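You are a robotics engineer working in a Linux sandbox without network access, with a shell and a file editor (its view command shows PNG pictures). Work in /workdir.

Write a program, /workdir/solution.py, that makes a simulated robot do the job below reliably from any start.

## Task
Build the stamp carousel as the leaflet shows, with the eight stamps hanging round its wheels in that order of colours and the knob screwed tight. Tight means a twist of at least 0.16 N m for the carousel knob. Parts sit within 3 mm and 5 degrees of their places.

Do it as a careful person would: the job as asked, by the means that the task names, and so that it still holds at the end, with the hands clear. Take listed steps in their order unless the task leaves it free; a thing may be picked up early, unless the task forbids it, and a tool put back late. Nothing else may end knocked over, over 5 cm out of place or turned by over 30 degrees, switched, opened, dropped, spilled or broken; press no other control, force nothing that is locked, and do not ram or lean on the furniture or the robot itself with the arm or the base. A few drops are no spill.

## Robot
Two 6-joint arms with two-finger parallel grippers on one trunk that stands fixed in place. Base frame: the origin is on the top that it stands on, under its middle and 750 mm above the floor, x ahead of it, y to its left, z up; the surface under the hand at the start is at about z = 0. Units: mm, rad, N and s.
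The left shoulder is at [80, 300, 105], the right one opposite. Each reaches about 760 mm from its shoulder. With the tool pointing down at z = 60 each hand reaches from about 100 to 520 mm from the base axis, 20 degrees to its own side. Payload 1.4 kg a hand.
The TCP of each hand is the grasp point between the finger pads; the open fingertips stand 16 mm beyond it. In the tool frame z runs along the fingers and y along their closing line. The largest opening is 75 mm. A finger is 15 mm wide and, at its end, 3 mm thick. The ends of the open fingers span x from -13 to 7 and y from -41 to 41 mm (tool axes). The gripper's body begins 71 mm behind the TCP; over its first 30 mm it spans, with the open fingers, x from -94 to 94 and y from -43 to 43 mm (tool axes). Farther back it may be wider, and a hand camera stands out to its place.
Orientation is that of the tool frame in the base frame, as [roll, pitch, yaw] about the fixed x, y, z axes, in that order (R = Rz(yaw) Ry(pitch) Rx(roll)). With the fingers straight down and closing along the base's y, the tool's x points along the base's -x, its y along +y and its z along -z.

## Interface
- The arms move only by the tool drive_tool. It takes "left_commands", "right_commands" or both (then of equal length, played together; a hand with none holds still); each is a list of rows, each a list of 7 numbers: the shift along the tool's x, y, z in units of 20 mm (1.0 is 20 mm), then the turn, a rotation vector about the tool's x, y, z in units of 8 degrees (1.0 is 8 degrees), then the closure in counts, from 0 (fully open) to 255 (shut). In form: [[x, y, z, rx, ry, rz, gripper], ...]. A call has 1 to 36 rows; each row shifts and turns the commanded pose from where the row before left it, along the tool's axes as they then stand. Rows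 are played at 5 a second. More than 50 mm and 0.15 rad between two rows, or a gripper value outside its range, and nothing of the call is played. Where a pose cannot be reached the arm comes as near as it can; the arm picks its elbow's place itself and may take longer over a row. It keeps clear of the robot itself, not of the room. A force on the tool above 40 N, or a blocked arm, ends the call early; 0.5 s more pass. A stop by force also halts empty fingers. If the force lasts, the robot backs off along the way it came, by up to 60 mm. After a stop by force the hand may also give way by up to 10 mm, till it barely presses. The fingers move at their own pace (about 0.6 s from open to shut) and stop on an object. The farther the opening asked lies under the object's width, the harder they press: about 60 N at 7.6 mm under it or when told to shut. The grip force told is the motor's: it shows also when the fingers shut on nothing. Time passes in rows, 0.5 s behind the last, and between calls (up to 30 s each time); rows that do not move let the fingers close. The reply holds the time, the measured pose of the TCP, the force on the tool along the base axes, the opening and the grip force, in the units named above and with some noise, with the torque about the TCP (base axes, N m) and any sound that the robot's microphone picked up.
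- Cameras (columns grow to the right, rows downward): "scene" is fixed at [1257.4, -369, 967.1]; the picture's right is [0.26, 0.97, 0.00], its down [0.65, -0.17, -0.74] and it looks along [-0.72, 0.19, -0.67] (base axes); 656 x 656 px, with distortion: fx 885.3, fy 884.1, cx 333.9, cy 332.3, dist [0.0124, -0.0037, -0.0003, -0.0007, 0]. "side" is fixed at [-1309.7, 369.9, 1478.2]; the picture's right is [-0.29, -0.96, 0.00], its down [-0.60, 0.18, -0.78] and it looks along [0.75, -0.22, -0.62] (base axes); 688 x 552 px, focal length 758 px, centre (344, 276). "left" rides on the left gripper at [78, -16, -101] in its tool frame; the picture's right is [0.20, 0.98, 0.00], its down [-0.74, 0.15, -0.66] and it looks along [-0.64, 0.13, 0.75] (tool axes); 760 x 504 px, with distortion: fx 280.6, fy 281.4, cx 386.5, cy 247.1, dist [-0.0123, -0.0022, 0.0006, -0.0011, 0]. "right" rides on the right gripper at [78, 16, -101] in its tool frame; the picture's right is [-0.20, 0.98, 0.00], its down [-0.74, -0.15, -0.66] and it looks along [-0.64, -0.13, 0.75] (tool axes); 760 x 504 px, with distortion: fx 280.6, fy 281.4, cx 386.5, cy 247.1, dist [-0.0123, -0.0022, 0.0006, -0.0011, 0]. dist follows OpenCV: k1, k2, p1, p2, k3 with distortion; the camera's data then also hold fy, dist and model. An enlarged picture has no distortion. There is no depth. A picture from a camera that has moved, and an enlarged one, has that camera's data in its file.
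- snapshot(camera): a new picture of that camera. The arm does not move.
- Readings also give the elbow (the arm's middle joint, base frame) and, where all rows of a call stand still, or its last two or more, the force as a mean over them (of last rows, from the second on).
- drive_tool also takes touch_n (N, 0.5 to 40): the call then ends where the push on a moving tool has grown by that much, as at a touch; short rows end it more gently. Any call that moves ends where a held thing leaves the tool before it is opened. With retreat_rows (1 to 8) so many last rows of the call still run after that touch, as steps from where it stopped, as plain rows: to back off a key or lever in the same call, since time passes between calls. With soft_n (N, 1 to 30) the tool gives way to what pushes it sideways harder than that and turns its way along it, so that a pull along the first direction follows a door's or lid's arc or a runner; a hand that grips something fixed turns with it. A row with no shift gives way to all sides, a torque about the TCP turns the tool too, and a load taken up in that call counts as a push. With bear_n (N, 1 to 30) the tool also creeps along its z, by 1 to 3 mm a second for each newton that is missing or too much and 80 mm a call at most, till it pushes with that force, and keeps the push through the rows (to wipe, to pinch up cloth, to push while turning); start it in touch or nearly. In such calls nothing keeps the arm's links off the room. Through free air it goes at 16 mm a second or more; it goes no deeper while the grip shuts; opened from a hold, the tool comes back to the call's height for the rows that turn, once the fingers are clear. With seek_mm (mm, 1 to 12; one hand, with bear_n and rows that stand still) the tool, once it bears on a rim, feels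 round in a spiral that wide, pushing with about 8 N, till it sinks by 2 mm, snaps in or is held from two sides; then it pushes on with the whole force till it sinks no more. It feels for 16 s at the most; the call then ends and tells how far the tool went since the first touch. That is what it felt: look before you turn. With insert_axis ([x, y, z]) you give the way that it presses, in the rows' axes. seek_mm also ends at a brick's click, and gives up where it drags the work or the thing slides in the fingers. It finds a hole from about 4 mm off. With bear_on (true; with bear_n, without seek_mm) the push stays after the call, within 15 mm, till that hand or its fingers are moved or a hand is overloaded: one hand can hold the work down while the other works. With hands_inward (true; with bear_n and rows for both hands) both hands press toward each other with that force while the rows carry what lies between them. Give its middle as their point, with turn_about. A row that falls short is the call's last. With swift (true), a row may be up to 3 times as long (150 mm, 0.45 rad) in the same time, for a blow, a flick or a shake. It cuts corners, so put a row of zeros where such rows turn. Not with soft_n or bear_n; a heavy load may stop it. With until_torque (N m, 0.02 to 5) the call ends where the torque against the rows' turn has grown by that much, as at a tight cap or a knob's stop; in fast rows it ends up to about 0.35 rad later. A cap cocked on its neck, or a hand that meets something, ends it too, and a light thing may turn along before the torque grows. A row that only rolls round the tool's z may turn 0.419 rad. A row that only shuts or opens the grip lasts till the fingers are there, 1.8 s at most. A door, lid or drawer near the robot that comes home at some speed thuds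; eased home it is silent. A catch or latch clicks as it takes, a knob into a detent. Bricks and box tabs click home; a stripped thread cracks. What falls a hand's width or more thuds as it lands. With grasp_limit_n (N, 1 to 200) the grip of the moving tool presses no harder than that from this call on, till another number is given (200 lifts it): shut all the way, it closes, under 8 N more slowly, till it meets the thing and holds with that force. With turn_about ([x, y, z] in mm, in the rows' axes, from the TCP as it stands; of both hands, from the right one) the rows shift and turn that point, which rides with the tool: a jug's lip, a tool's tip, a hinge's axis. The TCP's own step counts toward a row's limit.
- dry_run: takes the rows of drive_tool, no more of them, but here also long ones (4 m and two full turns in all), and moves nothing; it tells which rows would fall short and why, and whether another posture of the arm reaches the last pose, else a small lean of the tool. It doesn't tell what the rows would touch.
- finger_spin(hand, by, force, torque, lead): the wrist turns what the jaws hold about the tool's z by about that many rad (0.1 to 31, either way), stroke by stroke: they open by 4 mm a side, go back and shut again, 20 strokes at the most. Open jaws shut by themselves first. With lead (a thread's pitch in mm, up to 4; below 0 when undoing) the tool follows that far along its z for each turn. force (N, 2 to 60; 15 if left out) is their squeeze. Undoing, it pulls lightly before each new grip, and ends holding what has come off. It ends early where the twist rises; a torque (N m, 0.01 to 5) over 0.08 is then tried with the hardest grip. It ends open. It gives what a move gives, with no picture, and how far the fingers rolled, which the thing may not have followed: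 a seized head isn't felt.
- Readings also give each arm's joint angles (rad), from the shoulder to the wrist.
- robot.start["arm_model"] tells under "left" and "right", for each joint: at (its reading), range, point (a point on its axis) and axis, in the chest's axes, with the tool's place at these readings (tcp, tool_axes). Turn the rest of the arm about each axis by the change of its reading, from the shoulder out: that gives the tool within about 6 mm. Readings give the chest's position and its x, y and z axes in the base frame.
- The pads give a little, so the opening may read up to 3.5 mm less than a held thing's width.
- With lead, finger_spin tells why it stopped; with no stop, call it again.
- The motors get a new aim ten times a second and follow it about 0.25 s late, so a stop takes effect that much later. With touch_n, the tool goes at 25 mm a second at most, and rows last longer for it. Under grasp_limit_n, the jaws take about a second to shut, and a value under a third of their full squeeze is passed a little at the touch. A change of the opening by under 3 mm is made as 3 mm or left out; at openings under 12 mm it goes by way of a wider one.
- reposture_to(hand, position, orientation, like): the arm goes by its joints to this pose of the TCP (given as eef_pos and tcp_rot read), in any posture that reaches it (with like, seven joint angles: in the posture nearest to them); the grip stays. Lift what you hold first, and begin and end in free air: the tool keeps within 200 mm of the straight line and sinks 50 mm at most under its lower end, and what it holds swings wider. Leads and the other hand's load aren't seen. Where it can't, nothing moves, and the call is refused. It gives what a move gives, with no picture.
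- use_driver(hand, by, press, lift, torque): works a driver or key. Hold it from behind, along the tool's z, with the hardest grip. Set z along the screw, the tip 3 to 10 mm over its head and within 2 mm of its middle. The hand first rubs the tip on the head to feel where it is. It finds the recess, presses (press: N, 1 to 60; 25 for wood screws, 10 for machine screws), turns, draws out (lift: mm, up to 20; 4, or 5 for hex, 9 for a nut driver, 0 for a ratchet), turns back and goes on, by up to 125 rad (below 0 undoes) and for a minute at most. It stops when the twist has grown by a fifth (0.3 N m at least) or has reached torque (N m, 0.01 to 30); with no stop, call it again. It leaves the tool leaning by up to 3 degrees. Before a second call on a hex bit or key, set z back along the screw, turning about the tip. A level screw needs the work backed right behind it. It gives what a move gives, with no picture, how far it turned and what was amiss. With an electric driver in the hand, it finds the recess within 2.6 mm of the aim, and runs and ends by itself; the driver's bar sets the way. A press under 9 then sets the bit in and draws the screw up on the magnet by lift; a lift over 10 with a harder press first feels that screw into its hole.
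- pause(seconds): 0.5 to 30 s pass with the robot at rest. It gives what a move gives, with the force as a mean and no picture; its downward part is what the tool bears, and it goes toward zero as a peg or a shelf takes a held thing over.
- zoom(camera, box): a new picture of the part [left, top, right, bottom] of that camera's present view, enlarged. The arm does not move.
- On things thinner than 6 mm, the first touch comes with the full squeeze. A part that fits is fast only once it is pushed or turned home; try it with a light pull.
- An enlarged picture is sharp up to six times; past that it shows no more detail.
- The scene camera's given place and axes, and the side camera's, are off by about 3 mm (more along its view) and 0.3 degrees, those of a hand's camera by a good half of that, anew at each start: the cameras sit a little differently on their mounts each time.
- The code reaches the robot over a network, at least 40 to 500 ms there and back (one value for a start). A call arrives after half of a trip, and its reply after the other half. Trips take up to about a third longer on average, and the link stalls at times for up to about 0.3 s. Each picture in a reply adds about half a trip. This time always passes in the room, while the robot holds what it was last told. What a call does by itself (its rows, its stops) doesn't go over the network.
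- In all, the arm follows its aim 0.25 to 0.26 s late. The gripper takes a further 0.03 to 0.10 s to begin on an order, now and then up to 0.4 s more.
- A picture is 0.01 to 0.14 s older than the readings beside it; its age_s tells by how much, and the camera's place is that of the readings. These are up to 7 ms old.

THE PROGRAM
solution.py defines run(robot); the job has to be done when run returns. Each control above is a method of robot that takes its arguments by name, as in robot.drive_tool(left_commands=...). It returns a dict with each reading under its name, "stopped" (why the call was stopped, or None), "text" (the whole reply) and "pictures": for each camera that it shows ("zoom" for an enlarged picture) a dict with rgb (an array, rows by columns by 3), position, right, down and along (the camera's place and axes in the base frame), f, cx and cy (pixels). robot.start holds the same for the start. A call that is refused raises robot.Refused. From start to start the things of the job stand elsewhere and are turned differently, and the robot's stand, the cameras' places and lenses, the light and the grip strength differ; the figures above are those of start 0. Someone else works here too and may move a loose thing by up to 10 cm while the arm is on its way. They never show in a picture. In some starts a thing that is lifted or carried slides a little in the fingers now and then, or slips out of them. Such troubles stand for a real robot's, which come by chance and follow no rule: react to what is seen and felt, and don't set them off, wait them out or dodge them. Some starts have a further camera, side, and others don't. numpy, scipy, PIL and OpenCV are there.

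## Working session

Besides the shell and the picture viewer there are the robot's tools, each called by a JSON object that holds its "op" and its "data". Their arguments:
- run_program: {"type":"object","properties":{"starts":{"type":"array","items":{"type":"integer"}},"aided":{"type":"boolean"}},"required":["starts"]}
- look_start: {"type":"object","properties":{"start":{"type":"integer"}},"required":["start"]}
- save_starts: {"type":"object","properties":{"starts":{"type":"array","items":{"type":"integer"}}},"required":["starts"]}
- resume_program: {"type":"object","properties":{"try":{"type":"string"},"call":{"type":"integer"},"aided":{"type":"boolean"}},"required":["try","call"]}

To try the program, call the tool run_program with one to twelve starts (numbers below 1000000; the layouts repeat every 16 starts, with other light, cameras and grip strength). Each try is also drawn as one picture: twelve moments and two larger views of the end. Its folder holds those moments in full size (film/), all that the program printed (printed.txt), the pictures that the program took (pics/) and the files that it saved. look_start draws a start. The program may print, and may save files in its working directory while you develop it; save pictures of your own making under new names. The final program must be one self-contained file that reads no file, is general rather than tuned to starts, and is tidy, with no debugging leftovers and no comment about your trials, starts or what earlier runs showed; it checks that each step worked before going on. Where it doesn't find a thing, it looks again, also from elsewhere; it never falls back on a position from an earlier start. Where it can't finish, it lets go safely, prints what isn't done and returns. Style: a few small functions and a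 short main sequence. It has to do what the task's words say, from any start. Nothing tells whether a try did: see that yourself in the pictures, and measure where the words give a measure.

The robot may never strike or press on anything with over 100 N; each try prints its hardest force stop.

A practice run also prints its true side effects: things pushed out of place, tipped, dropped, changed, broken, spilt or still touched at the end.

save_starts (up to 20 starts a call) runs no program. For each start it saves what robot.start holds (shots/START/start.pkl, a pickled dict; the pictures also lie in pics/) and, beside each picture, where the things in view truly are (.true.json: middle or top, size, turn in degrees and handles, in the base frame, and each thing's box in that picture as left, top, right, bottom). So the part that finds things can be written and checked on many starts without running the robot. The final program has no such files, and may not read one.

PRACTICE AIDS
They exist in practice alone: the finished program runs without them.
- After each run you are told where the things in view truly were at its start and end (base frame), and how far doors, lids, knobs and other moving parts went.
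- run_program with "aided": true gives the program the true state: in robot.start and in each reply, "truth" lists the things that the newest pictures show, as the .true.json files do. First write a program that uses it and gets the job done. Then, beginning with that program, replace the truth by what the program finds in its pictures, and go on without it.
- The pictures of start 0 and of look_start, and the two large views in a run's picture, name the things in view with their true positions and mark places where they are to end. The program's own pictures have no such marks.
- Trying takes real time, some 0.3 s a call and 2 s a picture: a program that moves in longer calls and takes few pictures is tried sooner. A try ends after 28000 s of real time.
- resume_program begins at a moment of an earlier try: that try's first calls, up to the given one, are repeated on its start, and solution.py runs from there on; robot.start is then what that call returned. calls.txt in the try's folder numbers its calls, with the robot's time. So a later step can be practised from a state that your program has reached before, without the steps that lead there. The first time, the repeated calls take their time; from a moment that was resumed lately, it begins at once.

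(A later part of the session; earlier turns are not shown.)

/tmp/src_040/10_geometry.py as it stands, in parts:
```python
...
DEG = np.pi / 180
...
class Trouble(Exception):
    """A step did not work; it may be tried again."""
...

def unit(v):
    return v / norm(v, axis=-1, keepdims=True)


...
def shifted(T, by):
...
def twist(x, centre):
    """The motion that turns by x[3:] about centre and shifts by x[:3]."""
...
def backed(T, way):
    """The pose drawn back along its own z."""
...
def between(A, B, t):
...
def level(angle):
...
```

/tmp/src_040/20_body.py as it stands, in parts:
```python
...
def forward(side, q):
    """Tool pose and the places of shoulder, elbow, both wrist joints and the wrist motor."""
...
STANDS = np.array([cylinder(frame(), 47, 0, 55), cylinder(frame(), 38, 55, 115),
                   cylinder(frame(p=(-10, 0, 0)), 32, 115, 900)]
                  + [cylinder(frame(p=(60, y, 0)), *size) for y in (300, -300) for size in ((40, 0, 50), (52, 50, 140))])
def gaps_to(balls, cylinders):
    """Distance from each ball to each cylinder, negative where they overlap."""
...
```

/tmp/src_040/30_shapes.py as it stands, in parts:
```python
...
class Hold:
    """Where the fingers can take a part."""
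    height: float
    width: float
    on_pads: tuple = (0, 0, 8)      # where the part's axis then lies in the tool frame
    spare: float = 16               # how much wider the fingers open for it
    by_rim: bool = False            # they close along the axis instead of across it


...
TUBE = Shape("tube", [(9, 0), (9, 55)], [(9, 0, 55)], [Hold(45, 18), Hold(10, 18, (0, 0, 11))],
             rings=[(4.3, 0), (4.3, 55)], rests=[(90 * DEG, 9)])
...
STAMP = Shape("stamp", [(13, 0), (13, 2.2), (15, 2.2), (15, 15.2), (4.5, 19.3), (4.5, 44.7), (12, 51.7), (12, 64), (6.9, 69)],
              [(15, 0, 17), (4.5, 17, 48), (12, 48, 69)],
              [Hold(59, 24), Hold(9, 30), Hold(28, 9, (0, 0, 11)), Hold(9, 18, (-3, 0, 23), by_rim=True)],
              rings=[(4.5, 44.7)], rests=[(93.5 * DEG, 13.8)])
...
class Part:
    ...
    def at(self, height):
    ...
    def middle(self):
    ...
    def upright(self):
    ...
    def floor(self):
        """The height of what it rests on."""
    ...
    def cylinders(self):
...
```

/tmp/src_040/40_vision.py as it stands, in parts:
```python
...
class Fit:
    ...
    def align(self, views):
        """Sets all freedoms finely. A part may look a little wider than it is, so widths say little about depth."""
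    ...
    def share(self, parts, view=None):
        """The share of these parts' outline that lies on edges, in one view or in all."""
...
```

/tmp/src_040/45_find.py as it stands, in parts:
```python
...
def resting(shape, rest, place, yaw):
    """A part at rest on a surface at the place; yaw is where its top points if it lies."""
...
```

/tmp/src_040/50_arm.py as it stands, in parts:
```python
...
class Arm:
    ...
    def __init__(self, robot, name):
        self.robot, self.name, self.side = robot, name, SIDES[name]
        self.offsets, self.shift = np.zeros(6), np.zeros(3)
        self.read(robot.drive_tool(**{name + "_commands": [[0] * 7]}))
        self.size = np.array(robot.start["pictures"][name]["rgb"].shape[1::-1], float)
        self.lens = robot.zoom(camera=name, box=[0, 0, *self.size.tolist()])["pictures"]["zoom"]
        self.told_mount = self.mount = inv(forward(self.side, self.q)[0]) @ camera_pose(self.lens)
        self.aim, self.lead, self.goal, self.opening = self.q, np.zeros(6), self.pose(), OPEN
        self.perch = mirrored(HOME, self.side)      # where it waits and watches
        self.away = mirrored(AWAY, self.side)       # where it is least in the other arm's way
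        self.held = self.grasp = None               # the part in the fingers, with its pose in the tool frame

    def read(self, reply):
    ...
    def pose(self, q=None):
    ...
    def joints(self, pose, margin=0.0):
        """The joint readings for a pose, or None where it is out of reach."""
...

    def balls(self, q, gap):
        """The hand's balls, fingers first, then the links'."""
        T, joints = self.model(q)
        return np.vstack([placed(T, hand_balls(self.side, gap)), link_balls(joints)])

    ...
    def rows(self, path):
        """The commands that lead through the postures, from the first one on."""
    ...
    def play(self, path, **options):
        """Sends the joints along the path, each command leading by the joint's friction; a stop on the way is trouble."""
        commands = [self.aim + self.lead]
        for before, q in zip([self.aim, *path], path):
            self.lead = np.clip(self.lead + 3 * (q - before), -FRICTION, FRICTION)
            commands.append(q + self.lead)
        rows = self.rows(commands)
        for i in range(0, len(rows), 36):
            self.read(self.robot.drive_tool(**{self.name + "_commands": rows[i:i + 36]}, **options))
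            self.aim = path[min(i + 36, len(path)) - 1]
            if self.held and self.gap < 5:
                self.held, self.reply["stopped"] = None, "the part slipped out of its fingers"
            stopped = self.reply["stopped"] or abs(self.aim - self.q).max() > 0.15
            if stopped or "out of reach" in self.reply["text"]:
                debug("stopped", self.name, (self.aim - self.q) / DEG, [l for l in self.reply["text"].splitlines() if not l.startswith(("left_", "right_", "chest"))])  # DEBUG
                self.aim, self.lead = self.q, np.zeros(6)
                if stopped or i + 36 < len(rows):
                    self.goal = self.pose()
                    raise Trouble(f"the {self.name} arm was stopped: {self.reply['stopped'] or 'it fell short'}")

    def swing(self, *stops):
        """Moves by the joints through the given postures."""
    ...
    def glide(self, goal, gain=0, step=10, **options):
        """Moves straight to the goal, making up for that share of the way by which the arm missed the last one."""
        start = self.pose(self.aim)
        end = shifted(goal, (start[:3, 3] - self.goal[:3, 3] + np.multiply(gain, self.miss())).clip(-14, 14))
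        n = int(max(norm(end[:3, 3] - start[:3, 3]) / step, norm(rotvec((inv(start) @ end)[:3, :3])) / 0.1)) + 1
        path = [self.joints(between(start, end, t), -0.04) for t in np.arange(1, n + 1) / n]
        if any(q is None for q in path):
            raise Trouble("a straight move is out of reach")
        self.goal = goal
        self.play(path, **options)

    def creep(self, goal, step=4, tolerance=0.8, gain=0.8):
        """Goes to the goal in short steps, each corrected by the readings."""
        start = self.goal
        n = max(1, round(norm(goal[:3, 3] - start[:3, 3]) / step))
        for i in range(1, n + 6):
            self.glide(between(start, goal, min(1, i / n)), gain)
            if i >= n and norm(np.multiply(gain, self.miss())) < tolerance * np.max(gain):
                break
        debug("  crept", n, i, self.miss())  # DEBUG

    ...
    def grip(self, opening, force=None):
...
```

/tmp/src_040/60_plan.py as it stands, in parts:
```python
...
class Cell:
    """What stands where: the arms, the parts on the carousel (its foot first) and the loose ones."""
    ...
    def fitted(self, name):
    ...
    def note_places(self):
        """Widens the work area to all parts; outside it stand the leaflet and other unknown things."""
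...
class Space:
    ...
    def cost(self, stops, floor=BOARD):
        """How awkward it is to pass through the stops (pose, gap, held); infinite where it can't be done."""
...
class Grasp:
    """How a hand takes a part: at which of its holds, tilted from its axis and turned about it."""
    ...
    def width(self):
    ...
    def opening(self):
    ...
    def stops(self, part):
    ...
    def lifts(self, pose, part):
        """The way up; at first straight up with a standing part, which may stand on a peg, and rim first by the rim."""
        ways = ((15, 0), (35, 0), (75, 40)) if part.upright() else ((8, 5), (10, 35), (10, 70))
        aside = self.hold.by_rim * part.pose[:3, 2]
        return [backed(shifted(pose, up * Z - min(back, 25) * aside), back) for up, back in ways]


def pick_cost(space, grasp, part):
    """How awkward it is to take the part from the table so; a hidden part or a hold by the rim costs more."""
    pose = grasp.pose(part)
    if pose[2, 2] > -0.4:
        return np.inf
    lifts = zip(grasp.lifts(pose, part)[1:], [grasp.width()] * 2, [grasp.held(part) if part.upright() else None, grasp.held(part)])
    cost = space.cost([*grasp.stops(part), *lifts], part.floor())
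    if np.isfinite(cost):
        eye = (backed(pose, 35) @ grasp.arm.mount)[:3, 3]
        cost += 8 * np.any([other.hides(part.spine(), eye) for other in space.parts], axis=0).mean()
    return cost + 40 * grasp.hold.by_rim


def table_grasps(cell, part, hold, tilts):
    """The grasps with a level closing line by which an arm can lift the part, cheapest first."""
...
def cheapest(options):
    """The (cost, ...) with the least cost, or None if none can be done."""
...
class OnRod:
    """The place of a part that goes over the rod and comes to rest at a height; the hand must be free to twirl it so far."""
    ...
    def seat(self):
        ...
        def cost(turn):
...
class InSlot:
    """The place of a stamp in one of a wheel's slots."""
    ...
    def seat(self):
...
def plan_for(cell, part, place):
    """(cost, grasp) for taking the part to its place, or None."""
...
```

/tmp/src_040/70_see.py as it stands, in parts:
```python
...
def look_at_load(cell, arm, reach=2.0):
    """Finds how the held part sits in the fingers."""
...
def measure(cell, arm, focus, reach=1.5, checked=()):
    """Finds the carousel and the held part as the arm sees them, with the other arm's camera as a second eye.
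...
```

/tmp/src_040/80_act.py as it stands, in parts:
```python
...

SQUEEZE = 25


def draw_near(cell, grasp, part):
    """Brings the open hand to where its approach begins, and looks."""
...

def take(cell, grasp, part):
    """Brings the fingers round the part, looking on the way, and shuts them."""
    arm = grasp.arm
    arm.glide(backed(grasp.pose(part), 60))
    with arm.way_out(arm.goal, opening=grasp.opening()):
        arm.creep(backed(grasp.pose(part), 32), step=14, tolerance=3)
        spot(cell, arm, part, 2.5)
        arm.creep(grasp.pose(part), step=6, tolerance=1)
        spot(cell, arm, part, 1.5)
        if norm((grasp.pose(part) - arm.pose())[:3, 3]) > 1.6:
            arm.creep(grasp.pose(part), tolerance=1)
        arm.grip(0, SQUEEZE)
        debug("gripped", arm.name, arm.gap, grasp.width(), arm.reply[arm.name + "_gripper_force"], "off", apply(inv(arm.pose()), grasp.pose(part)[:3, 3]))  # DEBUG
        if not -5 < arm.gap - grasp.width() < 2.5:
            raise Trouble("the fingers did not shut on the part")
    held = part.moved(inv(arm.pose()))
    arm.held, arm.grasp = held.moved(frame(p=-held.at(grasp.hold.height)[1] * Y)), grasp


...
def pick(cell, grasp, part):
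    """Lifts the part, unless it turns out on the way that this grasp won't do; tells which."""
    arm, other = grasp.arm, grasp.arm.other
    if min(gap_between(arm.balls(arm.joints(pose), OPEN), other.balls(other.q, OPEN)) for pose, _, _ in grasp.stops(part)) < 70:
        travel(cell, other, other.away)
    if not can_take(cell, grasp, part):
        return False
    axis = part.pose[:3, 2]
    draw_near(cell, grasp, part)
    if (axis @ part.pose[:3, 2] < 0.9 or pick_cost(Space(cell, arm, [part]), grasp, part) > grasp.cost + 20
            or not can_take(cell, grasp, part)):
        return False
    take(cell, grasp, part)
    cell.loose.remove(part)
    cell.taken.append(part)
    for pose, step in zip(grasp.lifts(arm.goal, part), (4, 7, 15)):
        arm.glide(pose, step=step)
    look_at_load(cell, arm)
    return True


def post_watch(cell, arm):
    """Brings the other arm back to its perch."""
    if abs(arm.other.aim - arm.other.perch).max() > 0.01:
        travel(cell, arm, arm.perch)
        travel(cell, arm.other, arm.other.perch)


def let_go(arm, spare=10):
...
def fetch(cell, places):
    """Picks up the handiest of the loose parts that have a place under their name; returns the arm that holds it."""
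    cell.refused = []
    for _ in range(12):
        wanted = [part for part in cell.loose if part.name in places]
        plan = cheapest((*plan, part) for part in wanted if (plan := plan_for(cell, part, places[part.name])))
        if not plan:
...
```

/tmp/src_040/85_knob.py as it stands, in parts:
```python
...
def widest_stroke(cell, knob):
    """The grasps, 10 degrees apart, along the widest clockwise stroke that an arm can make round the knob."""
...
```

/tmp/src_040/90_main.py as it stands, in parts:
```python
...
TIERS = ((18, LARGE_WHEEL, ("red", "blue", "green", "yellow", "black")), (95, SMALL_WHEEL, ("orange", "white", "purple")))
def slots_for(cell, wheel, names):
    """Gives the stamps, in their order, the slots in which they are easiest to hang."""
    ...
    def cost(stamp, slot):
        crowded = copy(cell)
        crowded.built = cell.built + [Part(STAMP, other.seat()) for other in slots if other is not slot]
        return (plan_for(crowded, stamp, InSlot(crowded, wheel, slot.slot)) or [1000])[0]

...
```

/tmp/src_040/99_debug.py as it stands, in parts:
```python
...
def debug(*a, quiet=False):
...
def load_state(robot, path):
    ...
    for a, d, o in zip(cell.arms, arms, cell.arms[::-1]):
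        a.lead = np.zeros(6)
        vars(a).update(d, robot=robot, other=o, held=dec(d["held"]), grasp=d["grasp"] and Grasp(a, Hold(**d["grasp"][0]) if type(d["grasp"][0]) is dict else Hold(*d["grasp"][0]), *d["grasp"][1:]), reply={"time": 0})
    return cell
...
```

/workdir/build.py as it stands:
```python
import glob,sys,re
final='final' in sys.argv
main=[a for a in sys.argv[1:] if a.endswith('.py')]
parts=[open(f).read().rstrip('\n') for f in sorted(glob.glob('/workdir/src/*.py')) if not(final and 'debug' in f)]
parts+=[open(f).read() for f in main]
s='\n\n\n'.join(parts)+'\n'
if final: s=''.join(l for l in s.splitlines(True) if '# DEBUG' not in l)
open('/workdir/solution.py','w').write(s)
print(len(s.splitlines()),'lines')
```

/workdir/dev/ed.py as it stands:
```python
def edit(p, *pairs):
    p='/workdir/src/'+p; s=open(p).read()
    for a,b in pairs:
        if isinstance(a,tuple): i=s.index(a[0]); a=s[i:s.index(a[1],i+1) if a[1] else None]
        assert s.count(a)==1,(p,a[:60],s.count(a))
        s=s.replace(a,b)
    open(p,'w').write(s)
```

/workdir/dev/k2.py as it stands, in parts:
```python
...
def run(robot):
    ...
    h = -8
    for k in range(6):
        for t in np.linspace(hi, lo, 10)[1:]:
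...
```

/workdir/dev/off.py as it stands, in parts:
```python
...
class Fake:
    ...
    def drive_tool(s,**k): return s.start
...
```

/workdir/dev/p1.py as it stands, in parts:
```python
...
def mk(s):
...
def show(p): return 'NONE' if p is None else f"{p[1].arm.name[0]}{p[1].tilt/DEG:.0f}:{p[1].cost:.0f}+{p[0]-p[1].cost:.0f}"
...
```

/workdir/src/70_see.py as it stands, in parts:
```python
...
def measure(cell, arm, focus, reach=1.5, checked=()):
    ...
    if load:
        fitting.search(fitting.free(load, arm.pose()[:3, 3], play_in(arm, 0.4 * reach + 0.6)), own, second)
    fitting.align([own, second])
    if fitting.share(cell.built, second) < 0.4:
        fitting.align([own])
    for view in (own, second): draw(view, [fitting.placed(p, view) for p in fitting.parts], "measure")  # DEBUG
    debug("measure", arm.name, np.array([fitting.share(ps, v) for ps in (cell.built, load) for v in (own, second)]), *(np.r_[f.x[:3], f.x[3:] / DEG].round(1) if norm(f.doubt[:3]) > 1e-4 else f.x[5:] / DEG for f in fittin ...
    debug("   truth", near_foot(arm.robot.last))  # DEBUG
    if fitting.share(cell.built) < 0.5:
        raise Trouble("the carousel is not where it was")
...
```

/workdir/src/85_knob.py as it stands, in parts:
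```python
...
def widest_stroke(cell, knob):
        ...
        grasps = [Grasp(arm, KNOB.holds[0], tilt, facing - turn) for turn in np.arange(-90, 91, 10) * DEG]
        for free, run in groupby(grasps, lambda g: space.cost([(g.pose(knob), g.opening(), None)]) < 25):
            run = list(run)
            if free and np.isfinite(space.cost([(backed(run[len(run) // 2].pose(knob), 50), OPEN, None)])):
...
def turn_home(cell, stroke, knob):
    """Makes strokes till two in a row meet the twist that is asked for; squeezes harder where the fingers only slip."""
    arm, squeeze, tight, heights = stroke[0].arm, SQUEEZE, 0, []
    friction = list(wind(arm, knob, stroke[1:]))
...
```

```bash
cd /workdir/dev; cat > q7.py <<'E'
from off import *
for s in (44,22,26,27,3):
    c=load_state(None,f'../runs/040_start{s}/state_14.pkl'); knob,=c.fitted('knob')
    st=widest_stroke(c,knob); a=st[0].arm; print(s,a.name,st[0].tilt/DEG,len(st),a.offsets/DEG,a.shift)
    for g in st[::2] if s in (44,22) else st[::6]: print('   ',(a.joints(g.pose(knob))/DEG).round())
E
python3 q7.py; grep -h "crept" ../runs/040_start22/debug.txt | tail -22 | tr '\n' ' '
```

```text
44 right 29.999999999999996 13 [-0.13  0.74 -0.42  2.67 -0.81 -0.04] [ 8.77 -2.11 -0.1 ]
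    [ 43.  26.  55.  83. -26. -62.]
    [ 45.  18.  66.  70. -19. -40.]
    [ 47.  14.  73.  62. -10. -19.]
    [50. 13. 75. 60.  2.  1.]
    [53. 14. 72. 63. 13. 21.]
    [55. 19. 65. 71. 22. 42.]
    [56. 27. 53. 85. 28. 64.]
22 right 25.0 13 [-0.07  0.23 -0.58  2.34  0.32  2.56] [ 6.62 -1.93 -2.54]
    [ 37.  22.  60.  85. -23. -64.]
    [ 38.  16.  68.  75. -17. -42.]
    [ 40.  13.  72.  69.  -9. -22.]
    [42. 12. 74. 67.  0. -2.]
    [44. 13. 72. 69.  9. 18.]
    [45. 17. 67. 76. 17. 39.]
    [46. 22. 59. 86. 22. 61.]
26 left 25.0 13 [ 0.01  0.09 -0.61 -0.32 -1.23  5.05] [-5.8  -4.59  1.78]
    [-27.  13.  72.  83. -21. -67.]
    [-22.   5.  83.  67.   2.  -4.]
    [-17.  14.  72.  85.  24.  59.]
27 left 29.999999999999996 15 [ 0.04  0.1  -0.37  1.88 -1.03 -1.58] [ 6.88  0.07 -1.58]
    [-30.   7.  80.  86. -28. -76.]
    [-23.  -8.  96.  60.  -5.  -9.]
    [-14.  -0.  88.  73.  26.  55.]
3 right 35.0 13 [-0.06  0.08 -0.36 -3.09 -0.07  3.77] [-14.5   -5.67   0.48]
    [ 32.  18.  68.  84. -32. -70.]
    [41.  3. 89. 57. -0. -5.]
    [50. 17. 69. 83. 32. 60.]
  crept 5 5 [-0.54 -0.39  1.07]   crept 1 1 [0.27 0.25 0.39]   crept 1 1 [-0.23  0.74  0.42]   crept 1 1 [-0.03  0.15 -0.07]   crept 1 1 [ 0.07 -0.04  0.01]   crept 1 2 [-0.15  0.1   0.29]   crept 1 1 [ 0.05  0.21 -0.21]   crept 1 1 [-0.45  0.31  0.38]   crept 1 1 [-0.51  0.54  0.49]   crept 1 1 [ 0.09  0.76 -0.02]   crept 1 1 [-0.2   0.26 -0.54]   crept 1 2 [-0.09  0.17  0.8 ]   crept 1 2 [ 0.51 -0.52  0.59]   crept 1 3 [-0.39  0.47  0.53]   crept 1 6 [ 0.49 -0.47  2.36]   crept 1 6 [-0.49  0.21  2.36]   crept 1 6 [ 0.18 -0.16  1.21]   crept 1 6 [-0.06 -0.64  1.41]   crept 1 6 [ 0.24 -0.13  1.3 ]   crept 1 6 [-0.17 -0.04  1.06]   crept 1 6 [-0.04  0.27  1.17]   crept 1 2 [-0.01  0.38  0.88] 
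```

```bash
cd /workdir; cat > dev/sync.py <<'E'
def run(robot):
    cell = Cell(robot)
    arm = cell.arms[1]
    A = np.array([10, 10, 70, 78, 10, 20]) * DEG
    B = np.array([0, -15, 90, 60, 0, 0]) * DEG
    def rep(tag, r=None):
        print(tag, (A - arm.q) / DEG, (arm.pose(A) - arm.pose())[:3, 3], [l[:150] for l in arm.reply["text"].splitlines() if "reach" in l or "command" in l])
    def cyc(tag):
        arm.swing(B); arm.swing(A); rep(tag)
    cyc("base"); cyc("base")
    for split in (True, False):
        path = [A + [0, 0, 0, k * 3 * DEG, 0, 0] for k in range(7)]
        out, back = arm.rows(path), arm.rows(path[::-1])
        if split:
            arm.read(robot.drive_tool(right_commands=out)); rep("out")
            arm.read(robot.drive_tool(right_commands=back)); rep("back")
        else:
            arm.read(robot.drive_tool(right_commands=out + back)); rep("out+back")
        cyc("after")
        T = forward(arm.side, arm.aim + arm.lead)[0]
        R = T[:3, :3]
        rpy = [np.arctan2(R[2, 1], R[2, 2]), -np.arcsin(R[2, 0]), np.arctan2(R[1, 0], R[0, 0])]
        t = arm.reply["time"]
        arm.read(robot.reposture_to(hand="right", position=T[:3, 3].tolist(), orientation=[float(v) for v in rpy], like=[float(v) for v in arm.reply["right_joint angles"]]))
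        rep("reposture"); print(arm.reply["time"] - t, arm.reply["text"][-400:])
        cyc("after reposture")
E
python3 build.py dev/sync.py
```

```text
2028 lines
```

{"op": "run_program", "data": {"starts": [44], "aided": true}}

```text
start 44: the program crashed; ended at 17 s after 11 calls; force stops 0; side effects: none; picture: runs/041_start44/film.png
truly, at the start (base frame, mm): carousel foot middle [335.0, 8.0, 91.0], turned -80.0 degrees; spacer tube middle [200.0, 269.0, 36.0], turned -151.0 degrees; large stamp wheel middle [397.0, 184.0, 19.0], turned -98.0 degrees; urgent stamp middle [259.0, -163.0, 43.0], turned -90.0 degrees; shipped stamp middle [205.0, 160.0, 43.0], turned -90.0 degrees; checked stamp middle [450.0, -393.0, 14.0], turned -10.0 degrees; draft stamp middle [254.0, 247.0, 43.0], turned -155.0 degrees; void stamp middle [205.0, 225.0, 43.0], turned -90.0 degrees; spacer tube middle [228.0, -292.0, 36.0], turned -90.0 degrees; small stamp wheel middle [403.0, -214.0, 19.0], turned 8.0 degrees; filed stamp middle [270.0, 160.0, 43.0], turned -90.0 degrees; received stamp middle [194.0, -162.0, 43.0], turned -90.0 degrees; export stamp middle [258.0, -228.0, 43.0], turned -90.0 degrees; carousel knob middle [386.0, -380.0, 12.0], turned 32.0 degrees; left stamp board middle [315.0, 225.0, 12.0], turned -90.0 degrees; right stamp board middle [303.0, -228.0, 12.0], turned -90.0 degrees
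truly, at the end (base frame, mm): carousel foot middle [335.0, 8.0, 91.0], turned -80.0 degrees; spacer tube middle [200.0, 269.0, 36.0], turned -151.0 degrees; large stamp wheel middle [397.0, 184.0, 19.0], turned -98.0 degrees; urgent stamp middle [259.0, -163.0, 43.0], turned -90.0 degrees; shipped stamp middle [205.0, 160.0, 43.0], turned -90.0 degrees; checked stamp middle [450.0, -393.0, 14.0], turned -10.0 degrees; draft stamp middle [254.0, 247.0, 43.0], turned -155.0 degrees; void stamp middle [205.0, 225.0, 43.0], turned -90.0 degrees; spacer tube middle [228.0, -292.0, 36.0], turned -90.0 degrees; small stamp wheel middle [403.0, -214.0, 19.0], turned 8.0 degrees; filed stamp middle [270.0, 160.0, 43.0], turned -90.0 degrees; received stamp middle [194.0, -162.0, 43.0], turned -90.0 degrees; export stamp middle [258.0, -228.0, 43.0], turned -90.0 degrees; carousel knob middle [386.0, -380.0, 12.0], turned 32.0 degrees; left stamp board middle [315.0, 225.0, 12.0], turned -90.0 degrees; tape roll middle [655.0, 285.0, 24.0], turned 180.0 degrees
base [ 0.3   0.08 -0.38  0.17  0.36  0.02] [0.26 0.86 1.35] []
base [ 0.28 -0.12  0.01 -0.18  0.26  0.19] [0.36 1.16 0.85] []
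out [ 0.13 -0.18  0.12 -9.32  0.04  0.1 ] [37.96  7.36  5.65] ['right hand out of reach, approached as far as the arm can: row 4 (row 4: joint 4 at its end (1 is at the shoulder); short by 10.0 mm and 0.035 rad)']
back [ 0.15 -0.2   0.18  7.5  -0.18  0.01] [-31.24  -3.94  -8.55] []
Traceback (most recent call last):
  File "solution.py", line 2020, in run
    cyc("after")
    ~~~^^^^^^^^^
  File "solution.py", line 2010, in cyc
    arm.swing(B); arm.swing(A); rep(tag)
    ~~~~~~~~~^^^
  File "solution.py", line 864, in swing
    self.play([*path[:-1], np.mean(path[-2:], axis=0), path[-1]])
    ~~~~~~~~~^^^^^^^^^^^^^^^^^^^^^^^^^^^^^^^^^^^^^^^^^^^^^^^^^^^^
  File "solution.py", line 853, in play
    raise Trouble(f"the {self.name} arm was stopped: {self.reply['stopped'] or 'it fell short'}")
<run_path>.Trouble: the right arm was stopped: it fell short
```

```bash
cd /workdir; python3 - <<'E'
s=open('dev/sync.py').read()
s=s.replace('        cyc("after")\n','').replace("for k in range(7)","for k in range(6)")
open('dev/sync.py','w').write(s)
E
python3 build.py dev/sync.py
```

```text
2027 lines
```

{"op": "run_program", "data": {"starts": [44], "aided": true}}

```text
start 44: the program ran to its end; ended at 26 s after 17 calls; force stops 0; side effects: none; picture: runs/042_start44/film.png
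truly, at the start (base frame, mm): carousel foot middle [335.0, 8.0, 91.0], turned -80.0 degrees; spacer tube middle [200.0, 269.0, 36.0], turned -151.0 degrees; large stamp wheel middle [397.0, 184.0, 19.0], turned -98.0 degrees; urgent stamp middle [259.0, -163.0, 43.0], turned -90.0 degrees; shipped stamp middle [205.0, 160.0, 43.0], turned -90.0 degrees; checked stamp middle [450.0, -393.0, 14.0], turned -10.0 degrees; draft stamp middle [254.0, 247.0, 43.0], turned -155.0 degrees; void stamp middle [205.0, 225.0, 43.0], turned -90.0 degrees; spacer tube middle [228.0, -292.0, 36.0], turned -90.0 degrees; small stamp wheel middle [403.0, -214.0, 19.0], turned 8.0 degrees; filed stamp middle [270.0, 160.0, 43.0], turned -90.0 degrees; received stamp middle [194.0, -162.0, 43.0], turned -90.0 degrees; export stamp middle [258.0, -228.0, 43.0], turned -90.0 degrees; carousel knob middle [386.0, -380.0, 12.0], turned 32.0 degrees; left stamp board middle [315.0, 225.0, 12.0], turned -90.0 degrees; right stamp board middle [303.0, -228.0, 12.0], turned -90.0 degrees
truly, at the end (base frame, mm): carousel foot middle [335.0, 8.0, 91.0], turned -80.0 degrees; spacer tube middle [200.0, 269.0, 36.0], turned -151.0 degrees; large stamp wheel middle [397.0, 184.0, 19.0], turned -98.0 degrees; urgent stamp middle [259.0, -163.0, 43.0], turned -90.0 degrees; shipped stamp middle [205.0, 160.0, 43.0], turned -90.0 degrees; checked stamp middle [450.0, -393.0, 14.0], turned -10.0 degrees; draft stamp middle [254.0, 247.0, 43.0], turned -155.0 degrees; void stamp middle [205.0, 225.0, 43.0], turned -90.0 degrees; spacer tube middle [228.0, -292.0, 36.0], turned -90.0 degrees; small stamp wheel middle [403.0, -214.0, 19.0], turned 8.0 degrees; filed stamp middle [270.0, 160.0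, 43.0], turned -90.0 degrees; received stamp middle [194.0, -162.0, 43.0], turned -90.0 degrees; export stamp middle [258.0, -228.0, 43.0], turned -90.0 degrees; carousel knob middle [386.0, -380.0, 12.0], turned 32.0 degrees; left stamp board middle [315.0, 225.0, 12.0], turned -90.0 degrees; right stamp board middle [303.0, -228.0, 12.0], turned -90.0 degrees
base [ 0.13 -0.   -0.28  0.22  0.19  0.24] [-0.24  0.36  1.25] []
base [ 0.16  0.26 -0.55  0.14 -0.02  0.1 ] [1.16 1.36 1.05] []
out [ 0.33  0.01 -0.15 -9.44  0.1   0.28] [39.46  8.66  5.85] ['right hand out of reach, approached as far as the arm can: row 4 (row 4: joint 4 at its end (1 is at the shoulder); short by 10.0 mm and 0.035 rad)']
back [ 0.12 -0.08  0.01  4.54 -0.05  0.1 ] [-18.74  -2.34  -4.45] []
reposture [ 0.1   0.05 -0.22  0.29  0.04  0.09] [-0.64  0.46  0.55] []
0.9000000000000004 4.0]
right_eef_pos: [406.2, -253.8, 227.7]
right_tcp_rot: [-3.117, 0.421, 2.938]
right_ft_force: [-1.6, 0.1, -1.0]
right_ft_torque: [0.0, -0.03, 0.02]
right_finger_gap: 75.0
right_gripper_force: 0.1
right_joint angles: [0.173, 0.176, 0.0, 1.222, 1.358, 1.745, 0.347]
right_elbow: [124.9, -289.2, 365.1]
chest position: [0.0, 0.0, 105.2]
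chest axes: [[1.0, 0.0, 0.0], [0.0, 1.0, 0.0], [0.0, 0.0, 1.0]]
after reposture [ 0.09  0.36 -0.74  0.51  0.05  0.13] [0.36 0.56 1.15] []
out+back [ 0.24  0.23 -1.02 -9.25 -0.08  0.09] [41.16  8.86  8.35] ['right hand out of reach, approached as far as the arm can: row 4 (row 4: joint 4 at its end (1 is at the shoulder); short by 6.0 mm and 0.035 rad)']
reposture [ 0.06  0.   -0.37 -0.68 -0.12 -0.02] [3.56 1.36 2.35] []
1.0 44.0]
right_eef_pos: [402.0, -254.7, 225.9]
right_tcp_rot: [-3.107, 0.403, 2.94]
right_ft_force: [-2.6, -0.7, -2.1]
right_ft_torque: [0.02, 0.03, 0.01]
right_finger_gap: 75.0
right_gripper_force: 0.0
right_joint angles: [0.175, 0.173, 0.0, 1.23, 1.372, 1.747, 0.351]
right_elbow: [124.0, -288.9, 365.0]
chest position: [0.0, 0.0, 105.2]
chest axes: [[1.0, 0.0, 0.0], [0.0, 1.0, 0.0], [0.0, 0.0, 1.0]]
after reposture [ 0.26 -0.18  0.12 -0.06  0.38  0.36] [-0.44  0.66  0.55] []
```

```bash
cd /workdir/dev; cat > e1.py <<'E'
from ed import edit
edit('10_geometry.py',
('''def unit(v):''','''def euler(R):
    """Roll, pitch and yaw."""
    return [float(a) for a in (np.arctan2(R[2, 1], R[2, 2]), -np.arcsin(R[2, 0]), np.arctan2(R[1, 0], R[0, 0]))]


def unit(v):'''))
edit('50_arm.py',
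('''        self.held = self.grasp = None ''','''        self.adrift = False                         # since a stop, the commanded pose is not exactly known
        self.held = self.grasp = None '''),
('''    def balls(self, q, gap):''','''    def joints_near(self, pose):
        """The joint readings for the pose, with the tool tilted outward a little if the wrist is at its end."""
        axis = np.cross(level(self.aim[0]), Z)
        for tilt in np.arange(0, 0.1, 0.01):
            if (q := self.joints(twist(np.r_[0, 0, 0, tilt * axis], pose[:3, 3]) @ pose, 0.01)) is not None:
                return q
        raise Trouble("a straight move is out of reach")

    def balls(self, q, gap):'''),
("                self.aim, self.lead = self.q, np.zeros(6)\n","                self.aim, self.lead, self.adrift = self.q, np.zeros(6), True\n"),
('''path[-1]])

''','''path[-1]])
        if self.adrift:
            told = forward(self.side, stops[-1])[0]
            with suppress(self.robot.Refused):
                self.read(self.robot.reposture_to(hand=self.name, position=told[:3, 3].tolist(), orientation=euler(told),
                                                  like=list(self.reply[self.name + "_joint angles"])))
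                self.aim, self.lead, self.adrift = stops[-1], np.zeros(6), False

'''),
(('''        path = [self.joints(between(start''','''    def creep'''),'''        path = [self.joints_near(between(start, end, t)) for t in np.arange(1, n + 1) / n]
        self.goal = goal
        self.play(path, **options)

'''))
edit('30_shapes.py',
("    by_rim: bool = False            # they close along the axis instead of across it\n","    squeeze: float = 25             # N\n    by_rim: bool = False            # they close along the axis: enough to drag a part clear, not to carry it\n"),
("Hold(9, 18, (-3, 0, 23), by_rim=True)","Hold(9, 18, (-3, 0, 22), squeeze=9, by_rim=True)"))
edit('60_plan.py',
(('''        """The way up; at first''','''\n\ndef pick_cost'''),'''        """The way on with the part: at first straight up if it stands, as it may stand on a peg."""
        if self.hold.by_rim:
            return [shifted(pose, 3 * Z - way * part.pose[:3, 2]) for way in (5, 20, 40)]
        ways = ((15, 0), (35, 0), (75, 40)) if part.upright() else ((8, 5), (10, 35), (10, 70))
        return [backed(shifted(pose, up * Z), back) for up, back in ways]
'''))
edit('70_see.py',
('''    fitting.align([own, second])
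    if fitting.share(cell.built, second)''','''    fitting.align([own, second])
    if fitting.share(cell.built, own) < 0.4 and reach < 7:
        debug("AGAIN", fitting.share(cell.built, own))  # DEBUG
        return measure(cell, arm, focus, 7, checked)
    if fitting.share(cell.built, second)'''),
("    if fitting.share(cell.built) < 0.5:","    if fitting.share(cell.built) < 0.5 or fitting.share(cell.built, own) < 0.3:"),
("0.4 * reach + 0.6","min(0.4 * reach + 0.6, 2.5)"))
edit('80_act.py',
("SQUEEZE = 25\n\n\n",""),
("arm.grip(0, SQUEEZE)","arm.grip(0, grasp.hold.squeeze)"),
(('''    take(cell, grasp, part)
    cell.loose.remove''','''\n\ndef post_watch'''),'''    take(cell, grasp, part)
    for pose, step in zip(grasp.lifts(arm.goal, part), (4, 7, 15)):
        arm.glide(pose, step=step)
    if grasp.hold.by_rim:
        part.pose = shifted(let_go(arm).pose, -3 * Z)
        arm.glide(backed(arm.goal, 50))
        return False
    cell.loose.remove(part)
    cell.taken.append(part)
    look_at_load(cell, arm)
    return True
'''),
('''"""Lifts the part, unless it turns out on the way that this grasp won't do; tells which."""''','''"""Whether the part is lifted: the grasp may turn out not to suit it, or may only drag it clear."""'''),
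("for _ in range(12):\n        wanted","for _ in range(20):\n        wanted"))
edit('85_knob.py',
("stroke[0].arm, SQUEEZE, 0","stroke[0].arm, stroke[0].hold.squeeze, 0"),
("        for free, run in groupby(grasps, lambda g: space.cost([(g.pose(knob), g.opening(), None)]) < 25):\n",
"        for free, run in groupby(grasps, lambda g: arm.joints(g.pose(knob), 0.08) is not None\n                                 and space.cost([(g.pose(knob), g.opening(), None)]) < 25):\n"))
edit('99_debug.py',("        a.lead = np.zeros(6)\n","        a.lead, a.adrift = np.zeros(6), False\n"))
E
python3 e1.py; grep -n "SQUEEZE" ../src/*.py; sed -i 's/TROUBLE\\|REFUSED/TROUBLE\\|REFUSED\\|AGAIN/' sum.sh; python3 q7.py | grep -v "^  "; python3 q3.py | head -8; cat > q8.py <<'E'
from p1 import *
c=mk(10); a=c.arms[1]
q=np.array([40,22,60,90,-23,-64])*DEG; a.aim=q; T=a.pose(q); r=a.joints_near(T); print(r/DEG,(a.pose(r)-T)[:3,3])
p=[p for p in c.loose if p.name=='blue'][0]
p.pose=shifted(p.pose,-40*p.pose[:3,2])
for h in STAMP.holds[1:]: print(h.height,[(g.arm.name,round(g.tilt/DEG),round(g.cost)) for g in table_grasps(c,p,h,np.arange(-180,180,5)*DEG)][:8])
E
python3 q8.py
```

```text
44 right 35.0 13 [-0.13  0.74 -0.42  2.67 -0.81 -0.04] [ 8.77 -2.11 -0.1 ]
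22 right 29.999999999999996 13 [-0.07  0.23 -0.58  2.34  0.32  2.56] [ 6.62 -1.93 -2.54]
26 left 29.999999999999996 13 [ 0.01  0.09 -0.61 -0.32 -1.23  5.05] [-5.8  -4.59  1.78]
27 left 25.0 13 [ 0.04  0.1  -0.37  1.88 -1.03 -1.58] [ 6.88  0.07 -1.58]
3 left 40.0 13 [ 0.01  0.92 -0.21  2.44  0.49 -0.05] [6.05 5.54 4.68]
NONE 0.6819887161254883
[ 40.    19.95  63.    87.32 -23.   -64.  ] [ 0. -0. -0.]
9 []
28 []
9 []Traceback (most recent call last):
  File "/workdir/dev/q3.py", line 10, in <module>
    g=pl[1]; cost,shown,tk=handover_plan(c,g,p,InSlot(c,w,k)); print(shown.at(0),shown.pose[:3,2],g.pose(shown)[:3,2],tk.pose(shown)[:3,2],tk.tilt/DEG)
      ~~^^^
TypeError: 'NoneType' object is not subscriptable
```

```bash
cd /workdir/dev; cat > e1.py <<'E'
from ed import edit
edit('60_plan.py',
(('''    lifts = zip(grasp.lifts''','''    if np.isfinite(cost):\n        eye'''),'''    _, low, high = grasp.lifts(pose, part)
    held = None if grasp.hold.by_rim else grasp.held(part)
    lifts = [(low, grasp.width(), held if part.upright() else None), (high, grasp.width(), held)]
    cost = space.cost(grasp.stops(part) + lifts, part.floor())
'''))
E
python3 e1.py; cat > q8.py <<'E'
from p1 import *
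c=mk(10); a=c.arms[1]
p=[p for p in c.loose if p.name=='blue'][0]
c.loose=[q for q in c.loose if q.name not in('yellow','black','large wheel')]
for k in range(8):
  print(10*k,end=' ')
  for h in STAMP.holds[1:]: print(h.height,[(g.arm.name[0],round(g.tilt/DEG),round(g.cost)) for g in table_grasps(c,p,h,np.arange(-180,180,5)*DEG)][:5],end=' ')
  print()
  p.pose=shifted(p.pose,-10*p.pose[:3,2]*[1,1,0])
E
python3 q8.py
```

```text
0 9 [('l', -120, 18), ('l', -125, 19), ('l', -115, 20), ('l', -120, 22), ('l', -120, 26)] 28 [] 9 [('l', -90, 82), ('l', 90, 97)] 
10 9 [('l', -120, 13), ('l', -115, 20), ('l', -115, 22), ('l', -120, 22), ('l', -125, 24)] 28 [] 9 [('l', -90, 56), ('l', -90, 59), ('l', 90, 63), ('r', 90, 67), ('l', -90, 69)] 
20 9 [('l', -115, 12), ('l', -120, 12), ('l', -110, 17), ('l', -115, 19), ('l', -115, 21)] 28 [] 9 [('r', 90, 50), ('l', -90, 52), ('l', 90, 54), ('l', -90, 54), ('l', -90, 55)] 
30 9 [('l', -115, 9), ('l', -110, 13), ('l', -120, 14), ('l', -110, 16), ('l', -105, 16)] 28 [] 9 [('r', 90, 47), ('l', -90, 49), ('l', -90, 50), ('l', -90, 50), ('l', 90, 50)] 
40 9 [('l', -110, 8), ('l', -115, 9), ('l', -105, 14), ('l', -120, 15), ('l', -110, 16)] 28 [] 9 [('r', 90, 46), ('l', -90, 48), ('l', -90, 48), ('l', -90, 48), ('l', -90, 49)] 
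50 9 [('l', -110, 8), ('l', -105, 8), ('l', -115, 10), ('l', -100, 12), ('l', -105, 14)] 28 [] 9 [('r', 90, 46), ('l', -90, 48), ('l', -90, 48), ('l', -90, 48), ('l', -90, 48)] 
60 9 [('l', -105, 7), ('l', -110, 8), ('l', -100, 9), ('l', -115, 10), ('l', -95, 11)] 28 [] 9 [('r', 90, 47), ('l', -90, 47), ('l', -90, 47), ('l', -90, 47), ('l', -90, 48)] 
70 9 [('l', -100, 6), ('l', -105, 7), ('l', -110, 8), ('l', -95, 9), ('l', -95, 10)] 28 [] 9 [('r', 90, 47), ('l', -90, 47), ('l', -90, 47), ('l', -90, 47), ('l', -90, 48)] 
```

```bash
cd /workdir/dev; (python3 p2.py 10 1 5 7 > /tmp/a.txt 2>&1 &  python3 p2.py 8 13 15 9 > /tmp/b.txt 2>&1; wait); cat /tmp/a.txt /tmp/b.txt
```

```text
10 tub:l35:6+7 lar:l30:7+7 red:l50:6+10 gre:r40:7+11 yel:l20:7+12 bla:l10:8+11 blu*9:l-120:18+30 tub:l35:8+7 sma:l30:6+7 pur:r50:6+10 whi:l50:6+10 ora:l30:7+11 kno:l40:7+18 132
1 tub:r35:6+7 lar:r30:6+7 red:r50:7+11 yel:r20:6+12 gre:r50:7+11 blu:r50:10+10 bla*9:r-95:5+27 tub:r45:6+8 sma:r30:6+7 pur:r30:6+10 whi:r30:6+11 ora:l50:7+11 kno:r40:8+18 141
5 tub:r35:6+8 lar:l35:7+8 blu:r30:6+10 gre:r50:7+11 red:r50:7+11 bla:l50:8+10 yel:l50:6+15 tub:r35:6+8 sma:r35:6+7 whi:r30:6+10 pur:r50:12+12 ora*28:r95:5+27 kno:r35:6+18 134
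7 tub:r40:6+8 lar:l30:7+7 red:r50:6+10 yel:l30:7+10 gre:l50:7+11 blu:r50:6+12 bla*9:l-95:6+26 tub:r50:6+8 sma:r30:6+7 whi:l50:6+10 ora:r50:6+11 pur:r30:7+11 kno:r40:6+17 114
8 tub:r45:7+8 lar:r35:7+7 yel:r30:6+10 blu:l50:7+10 gre:r50:8+11 red:r20:7+13 bla*28:l90:7+32 tub:r35:6+7 sma:r40:6+7 whi:r50:6+10 ora:l50:6+11 pur:r30:6+11 kno:r45:24+17 141
13 tub:r50:6+8 lar:r30:7+7 bla:l30:6+10 blu:r50:6+11 red:r40:6+11 yel:r20:7+11 gre:r20:7+13 tub:r35:6+7 sma:r40:6+7 whi:r30:6+10 pur:r40:6+11 ora*28:r95:5+27 kno:r40:12+18 133
15 tub:l40:7+8 lar:l35:6+8 yel:r50:6+10 blu:l30:6+11 bla:r50:6+11 gre:r40:6+11 red:r20:7+12 tub:r50:8+8 sma:r40:6+7 whi:r30:6+10 pur:r40:6+12 ora*9:l-100:6+26 kno:r40:6+18 125
9 tub:l40:7+7 lar:l30:7+7 red:r50:6+10 yel:l30:6+10 gre:l50:6+11 blu:r50:10+12 bla:r50:12+10 tub:l35:9+7 sma:r40:6+8 pur:l50:6+10 ora:r50:6+11 whi:r50:6+11 kno:r40:6+18 96
```

```bash
cd /workdir; for s in 44 3 27; do f=runs/040_start$s/debug.txt; echo "#### $s"; n=$(grep -n "^TROUBLE" $f | head -1 | cut -d: -f1); tail -n +$((n-7)) $f | grep -v "crept\|^candidates\|   truth\|CHECK\|^measure" | grep -v "^route" | head -18 | cut -c1-240; done; sed -n 698,706p runs/040_start3/calls.txt | tr '\n' ';'; grep -h "^load" runs/040_*/debug.txt runs/036_*/debug.txt | python3 -c "
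import sys,re,numpy as np
L=[]
for l in sys.stdin:
    g=[np.array(x.split(),float) for x in re.findall(r'\[([^\]]*)\]',l)]
    L.append((np.linalg.norm(g[0]),np.linalg.norm(g[1]),l.strip()))
print(len(L))
for b in sorted(L,key=lambda b:-b[0])[:6]: print(b[2])
"
```

```text
#### 44
gripped left 23.0 24 23.5 off [ 0.34 -2.44  0.4 ]
load left 0.81 [ 1.1  -0.56  0.51] [-0.01 -0.93  0.15]
SOUND 441 heard: thud
stopped left [-0.84  0.93  0.02 -0.48 -0.3  -0.45] ['time: 684.7', "left joints allow a turn about the tool's z of: [1.745, -2.443]", 'heard: thud', 'stopped in row 30 (left hand): the held thing left the tool; the commanded pose is now the
TROUBLE the left arm was stopped: the part slipped out of its fingers 441
=== state trouble0 call 441 time 684.7 675.5 real 979
carousel [0 4 0] 1.08
found small wheel [ 402.57 -215.42   16.37] [ 0. -0.  1.] 0.94
found purple [ 254.59 -233.66   40.28] [0. 0. 1.] 0.93
found orange [267.79 168.79  41.36] [-0. -0.  1.] 0.89
found white [ 189.87 -166.77   39.98] [0. 0. 1.] 0.87
found green [ 431.32 -112.45   16.82] [ 0.97  0.23 -0.09] 0.85
found tube [195.15 279.69  34.04] [0. 0. 1.] 0.99
found knob [ 381.46 -383.84   16.05] [ 0. -0.  1.] 1.0
plan green 31.09 right (9, 30) 125.0
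spot right [0.84 0.47] [ 1.52  2.95 -3.26] in hand [-25.02   0.62 102.03] [0.   0.2  0.24 1.  ]
spot right [0.77] [ 0.1   0.86 -0.78] in hand [-21.26   2.96  55.5 ] [0.   0.   0.   0.98]
spot right [0.71] [-0.81  0.54 -1.1 ] in hand [-14.42  -0.2   24.8 ] [0.   0.   0.   0.   0.99]
#### 3
spot right [0.78] [0.16 0.04 0.2 ] in hand [15.7  -0.41 26.54] []
gripped right 23.1 24 21.3 off [ 0.63 -0.14 -0.53]
load right 0.83 [ 1.86  1.11 -1.21] [ 0.2  -1.71 -0.76]
SOUND 705 heard: thud
stopped right [-2.44  2.43  0.89 -0.31  0.32  0.  ] ['time: 851.6', "right joints allow a turn about the tool's z of: [2.269, -1.745]", 'heard: thud', 'stopped in row 25 (right hand): the held thing left the tool; the commanded pose is now 
TROUBLE the right arm was stopped: the part slipped out of its fingers 705
=== state trouble0 call 705 time 762.1 851.6 real 1242
carousel [0 0 0] 1.2
found white [269.79  64.66  40.86] [ 0. -0.  1.] 0.88
found knob [ 597.18 -281.09   14.45] [-0. -0.  1.] 0.88
plan white 17.39 left (59, 24) 50.0
spot left [0.73] [-1.79  0.    6.71] in hand [22.21 -3.39 98.92] [0.25 0.   0.22 0.19 0.15 0.09 0.33]
spot left [0.77] [ 1.77 -1.65 -0.91] in hand [16.89 -1.5  57.86] [0.34 0.   0.3  0.09 0.16 0.06 0.12]
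spot left [0.73] [-0.73 -1.25  0.75] in hand [18.4  -2.64 23.29] [0.23 0.25 0.29 0.22 0.16 0.04 0.33]
gripped left 22.8 24 21.4 off [ 0.07  0.41 -0.49]
load left 0.8 [ 0.26 -1.12  0.17] [ 0.25 -1.33 -0.24]
before the slot [47.58  2.46  6.68]
before the slot [29.87 -2.32  7.48]
#### 27
plan knob 22.72 left (16, 28) 40.0
spot left [0.99 0.48] [0.01 2.12 5.13] in hand [-2.83  3.64 88.86] []
spot left [0.07] [ 0.04  2.87 -5.59] in hand [ 8.    2.97 46.65] []
TROUBLE a part is not where it was 727
=== state trouble0 call 727 time 1019.6 934.0 real 1441
carousel [ 0 -4  0] 1.21
found knob [456.21 -83.18  16.57] [0. 0. 1.] 1.0
plan knob 22.34 left (16, 28) 40.0
spot left [0.97 0.48] [-0.67 -0.15  5.48] in hand [-0.29 -1.32 90.57] []
spot left [0.94] [1.24 1.44 0.38] in hand [ 0.28  1.85 42.56] []
spot left [0.93] [-1.32 -1.01  0.1 ] in hand [ 1.92 -0.14 11.76] []
gripped left 26.8 28 25.2 off [ 0.57 -0.6  -0.07]
load left 0.92 [-0.81  1.23  0.29] [-0.1  -0.21 -0.2 ]
over the thread [ 2.81 -5.88 24.31] [ 1.89 -0.32] [1.5, -0.6, -0.2]
over the thread [1.07 1.5  4.65] [ 0.18 -0.31] [0.9, 0.0, 0.9]
over the thread [0.44 1.57 1.85] [ 0.35 -0.45] [-0.1, 1.1, -0.7]
over the thread [-0.53 -1.8  -0.61] [-0.39 -0.31] [-0.2, -0.9, 0.7]
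over the thread [ 0.62  0.23 -3.46] [1.07 0.14] [-0.1, -1.6, -0.1]
698 837.4 s drive_tool;699 837.4 s zoom;700 839.6 s drive_tool;701 841.0 s drive_tool;702 842.2 s drive_tool;703 843.9 s drive_tool;704 844.0 s zoom;705 851.6 s drive_tool;706 853.0 s drive_tool;128
load left 0.75 [-1.85 -1.68  6.58] [ 4.31 -1.43 -0.77]
load right 0.81 [ 2.47  0.45 -3.45] [ 0.22  0.08 -0.81]
load left 0.8 [ 0.3  -1.09 -3.09] [ 0.33 -1.73 -0.45]
load right 0.7 [ 2.37  0.25 -1.13] [-0.09 -2.74 -0.38]
load left 0.79 [ 0.38 -1.14 -2.19] [ 0.36 -1.03 -0.45]
load right 0.83 [ 1.86  1.11 -1.21] [ 0.2  -1.71 -0.76]
```

```bash
cd /workdir/dev; cat > e1.py <<'E'
from ed import edit
edit('90_main.py',
("        crowded = copy(cell)\n","        crowded = copy(cell)\n        crowded.loose = [part for part in cell.loose if part is stamp or part.name not in names]\n"))
E
python3 e1.py; cat > p3.py <<'E'
from p1 import *
rng=np.random.default_rng(1)
for s in map(int,sys.argv[1:]):
    c=mk(s)
    for base, wheel, names in TIERS:
        def do(jobs,drop=False):
            plan = cheapest((*plan, part, place) for part, place in jobs if (plan := plan_for(c, part, place)))
            if not plan: plan=(0,None,*jobs[0])
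            _,g,p,pl=plan
            if drop and g:
                way=np.array([p.middle(),g.arm.pose(g.arm.perch)[:3,3],pl.at(50,0)[:3,3]])
                while True:
                    t=rng.uniform(0,2); x=way[int(t)]+(t%1)*(way[int(t)+1]-way[int(t)])+rng.normal(0,35,3); x[2]=4
                    d=resting(STAMP,STAMP.rests[1],x,rng.uniform(0,6.28)); d.name=p.name
                    if gaps_to(d.balls(),np.vstack([STANDS,*(q.cylinders() for q in c.built+c.loose if q is not p)])).min()>0: break
                c2=copy(c); c2.loose=[q for q in c.loose if q is not p]+[d]; c2.visited=list(c.visited); c2.note_places()
                sl=InSlot(c2,pl.wheel,pl.slot); r=plan_for(c2,d,sl); why=''
                if not r:
                    gs=[x for h in STAMP.holds[1:] for x in table_grasps(c2,d,h,np.arange(-180,180,5)*DEG)]
                    use=[a.name for a in c.arms if any(sl.plan(G:=Grasp(a,STAMP.holds[0],t),G.held(d)) for t in sl.tilts)]
                    why=f"pickers {sorted({x.arm.name for x in gs})} users {use}"
                print(s,p.name,x[:2].round(),'fromfoot',round(norm((x-c.built[0].at(0))[:2])),show(r),r and r[1].hold.by_rim,why,flush=True)
            c.loose.remove(p); p.pose=pl.seat(); c.built.append(p)
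        for shape, height in ((TUBE, base), (wheel, base + 55)):
            do([(p, OnRod(c, height)) for p in c.loose if p.shape is shape])
        slots = slots_for(c, c.built[-1], names)
        for _ in names: do([(p, slots[p.name]) for p in c.loose if p.name in slots],True)
E
cp -r ../src /tmp/src_043; nohup nice -n 15 python3 p3.py 0 1 2 3 4 5 6 7 8 9 11 12 13 14 15 > /tmp/p3.txt 2>&1 &
cd ..; python3 build.py
```

```text
2027 lines
```

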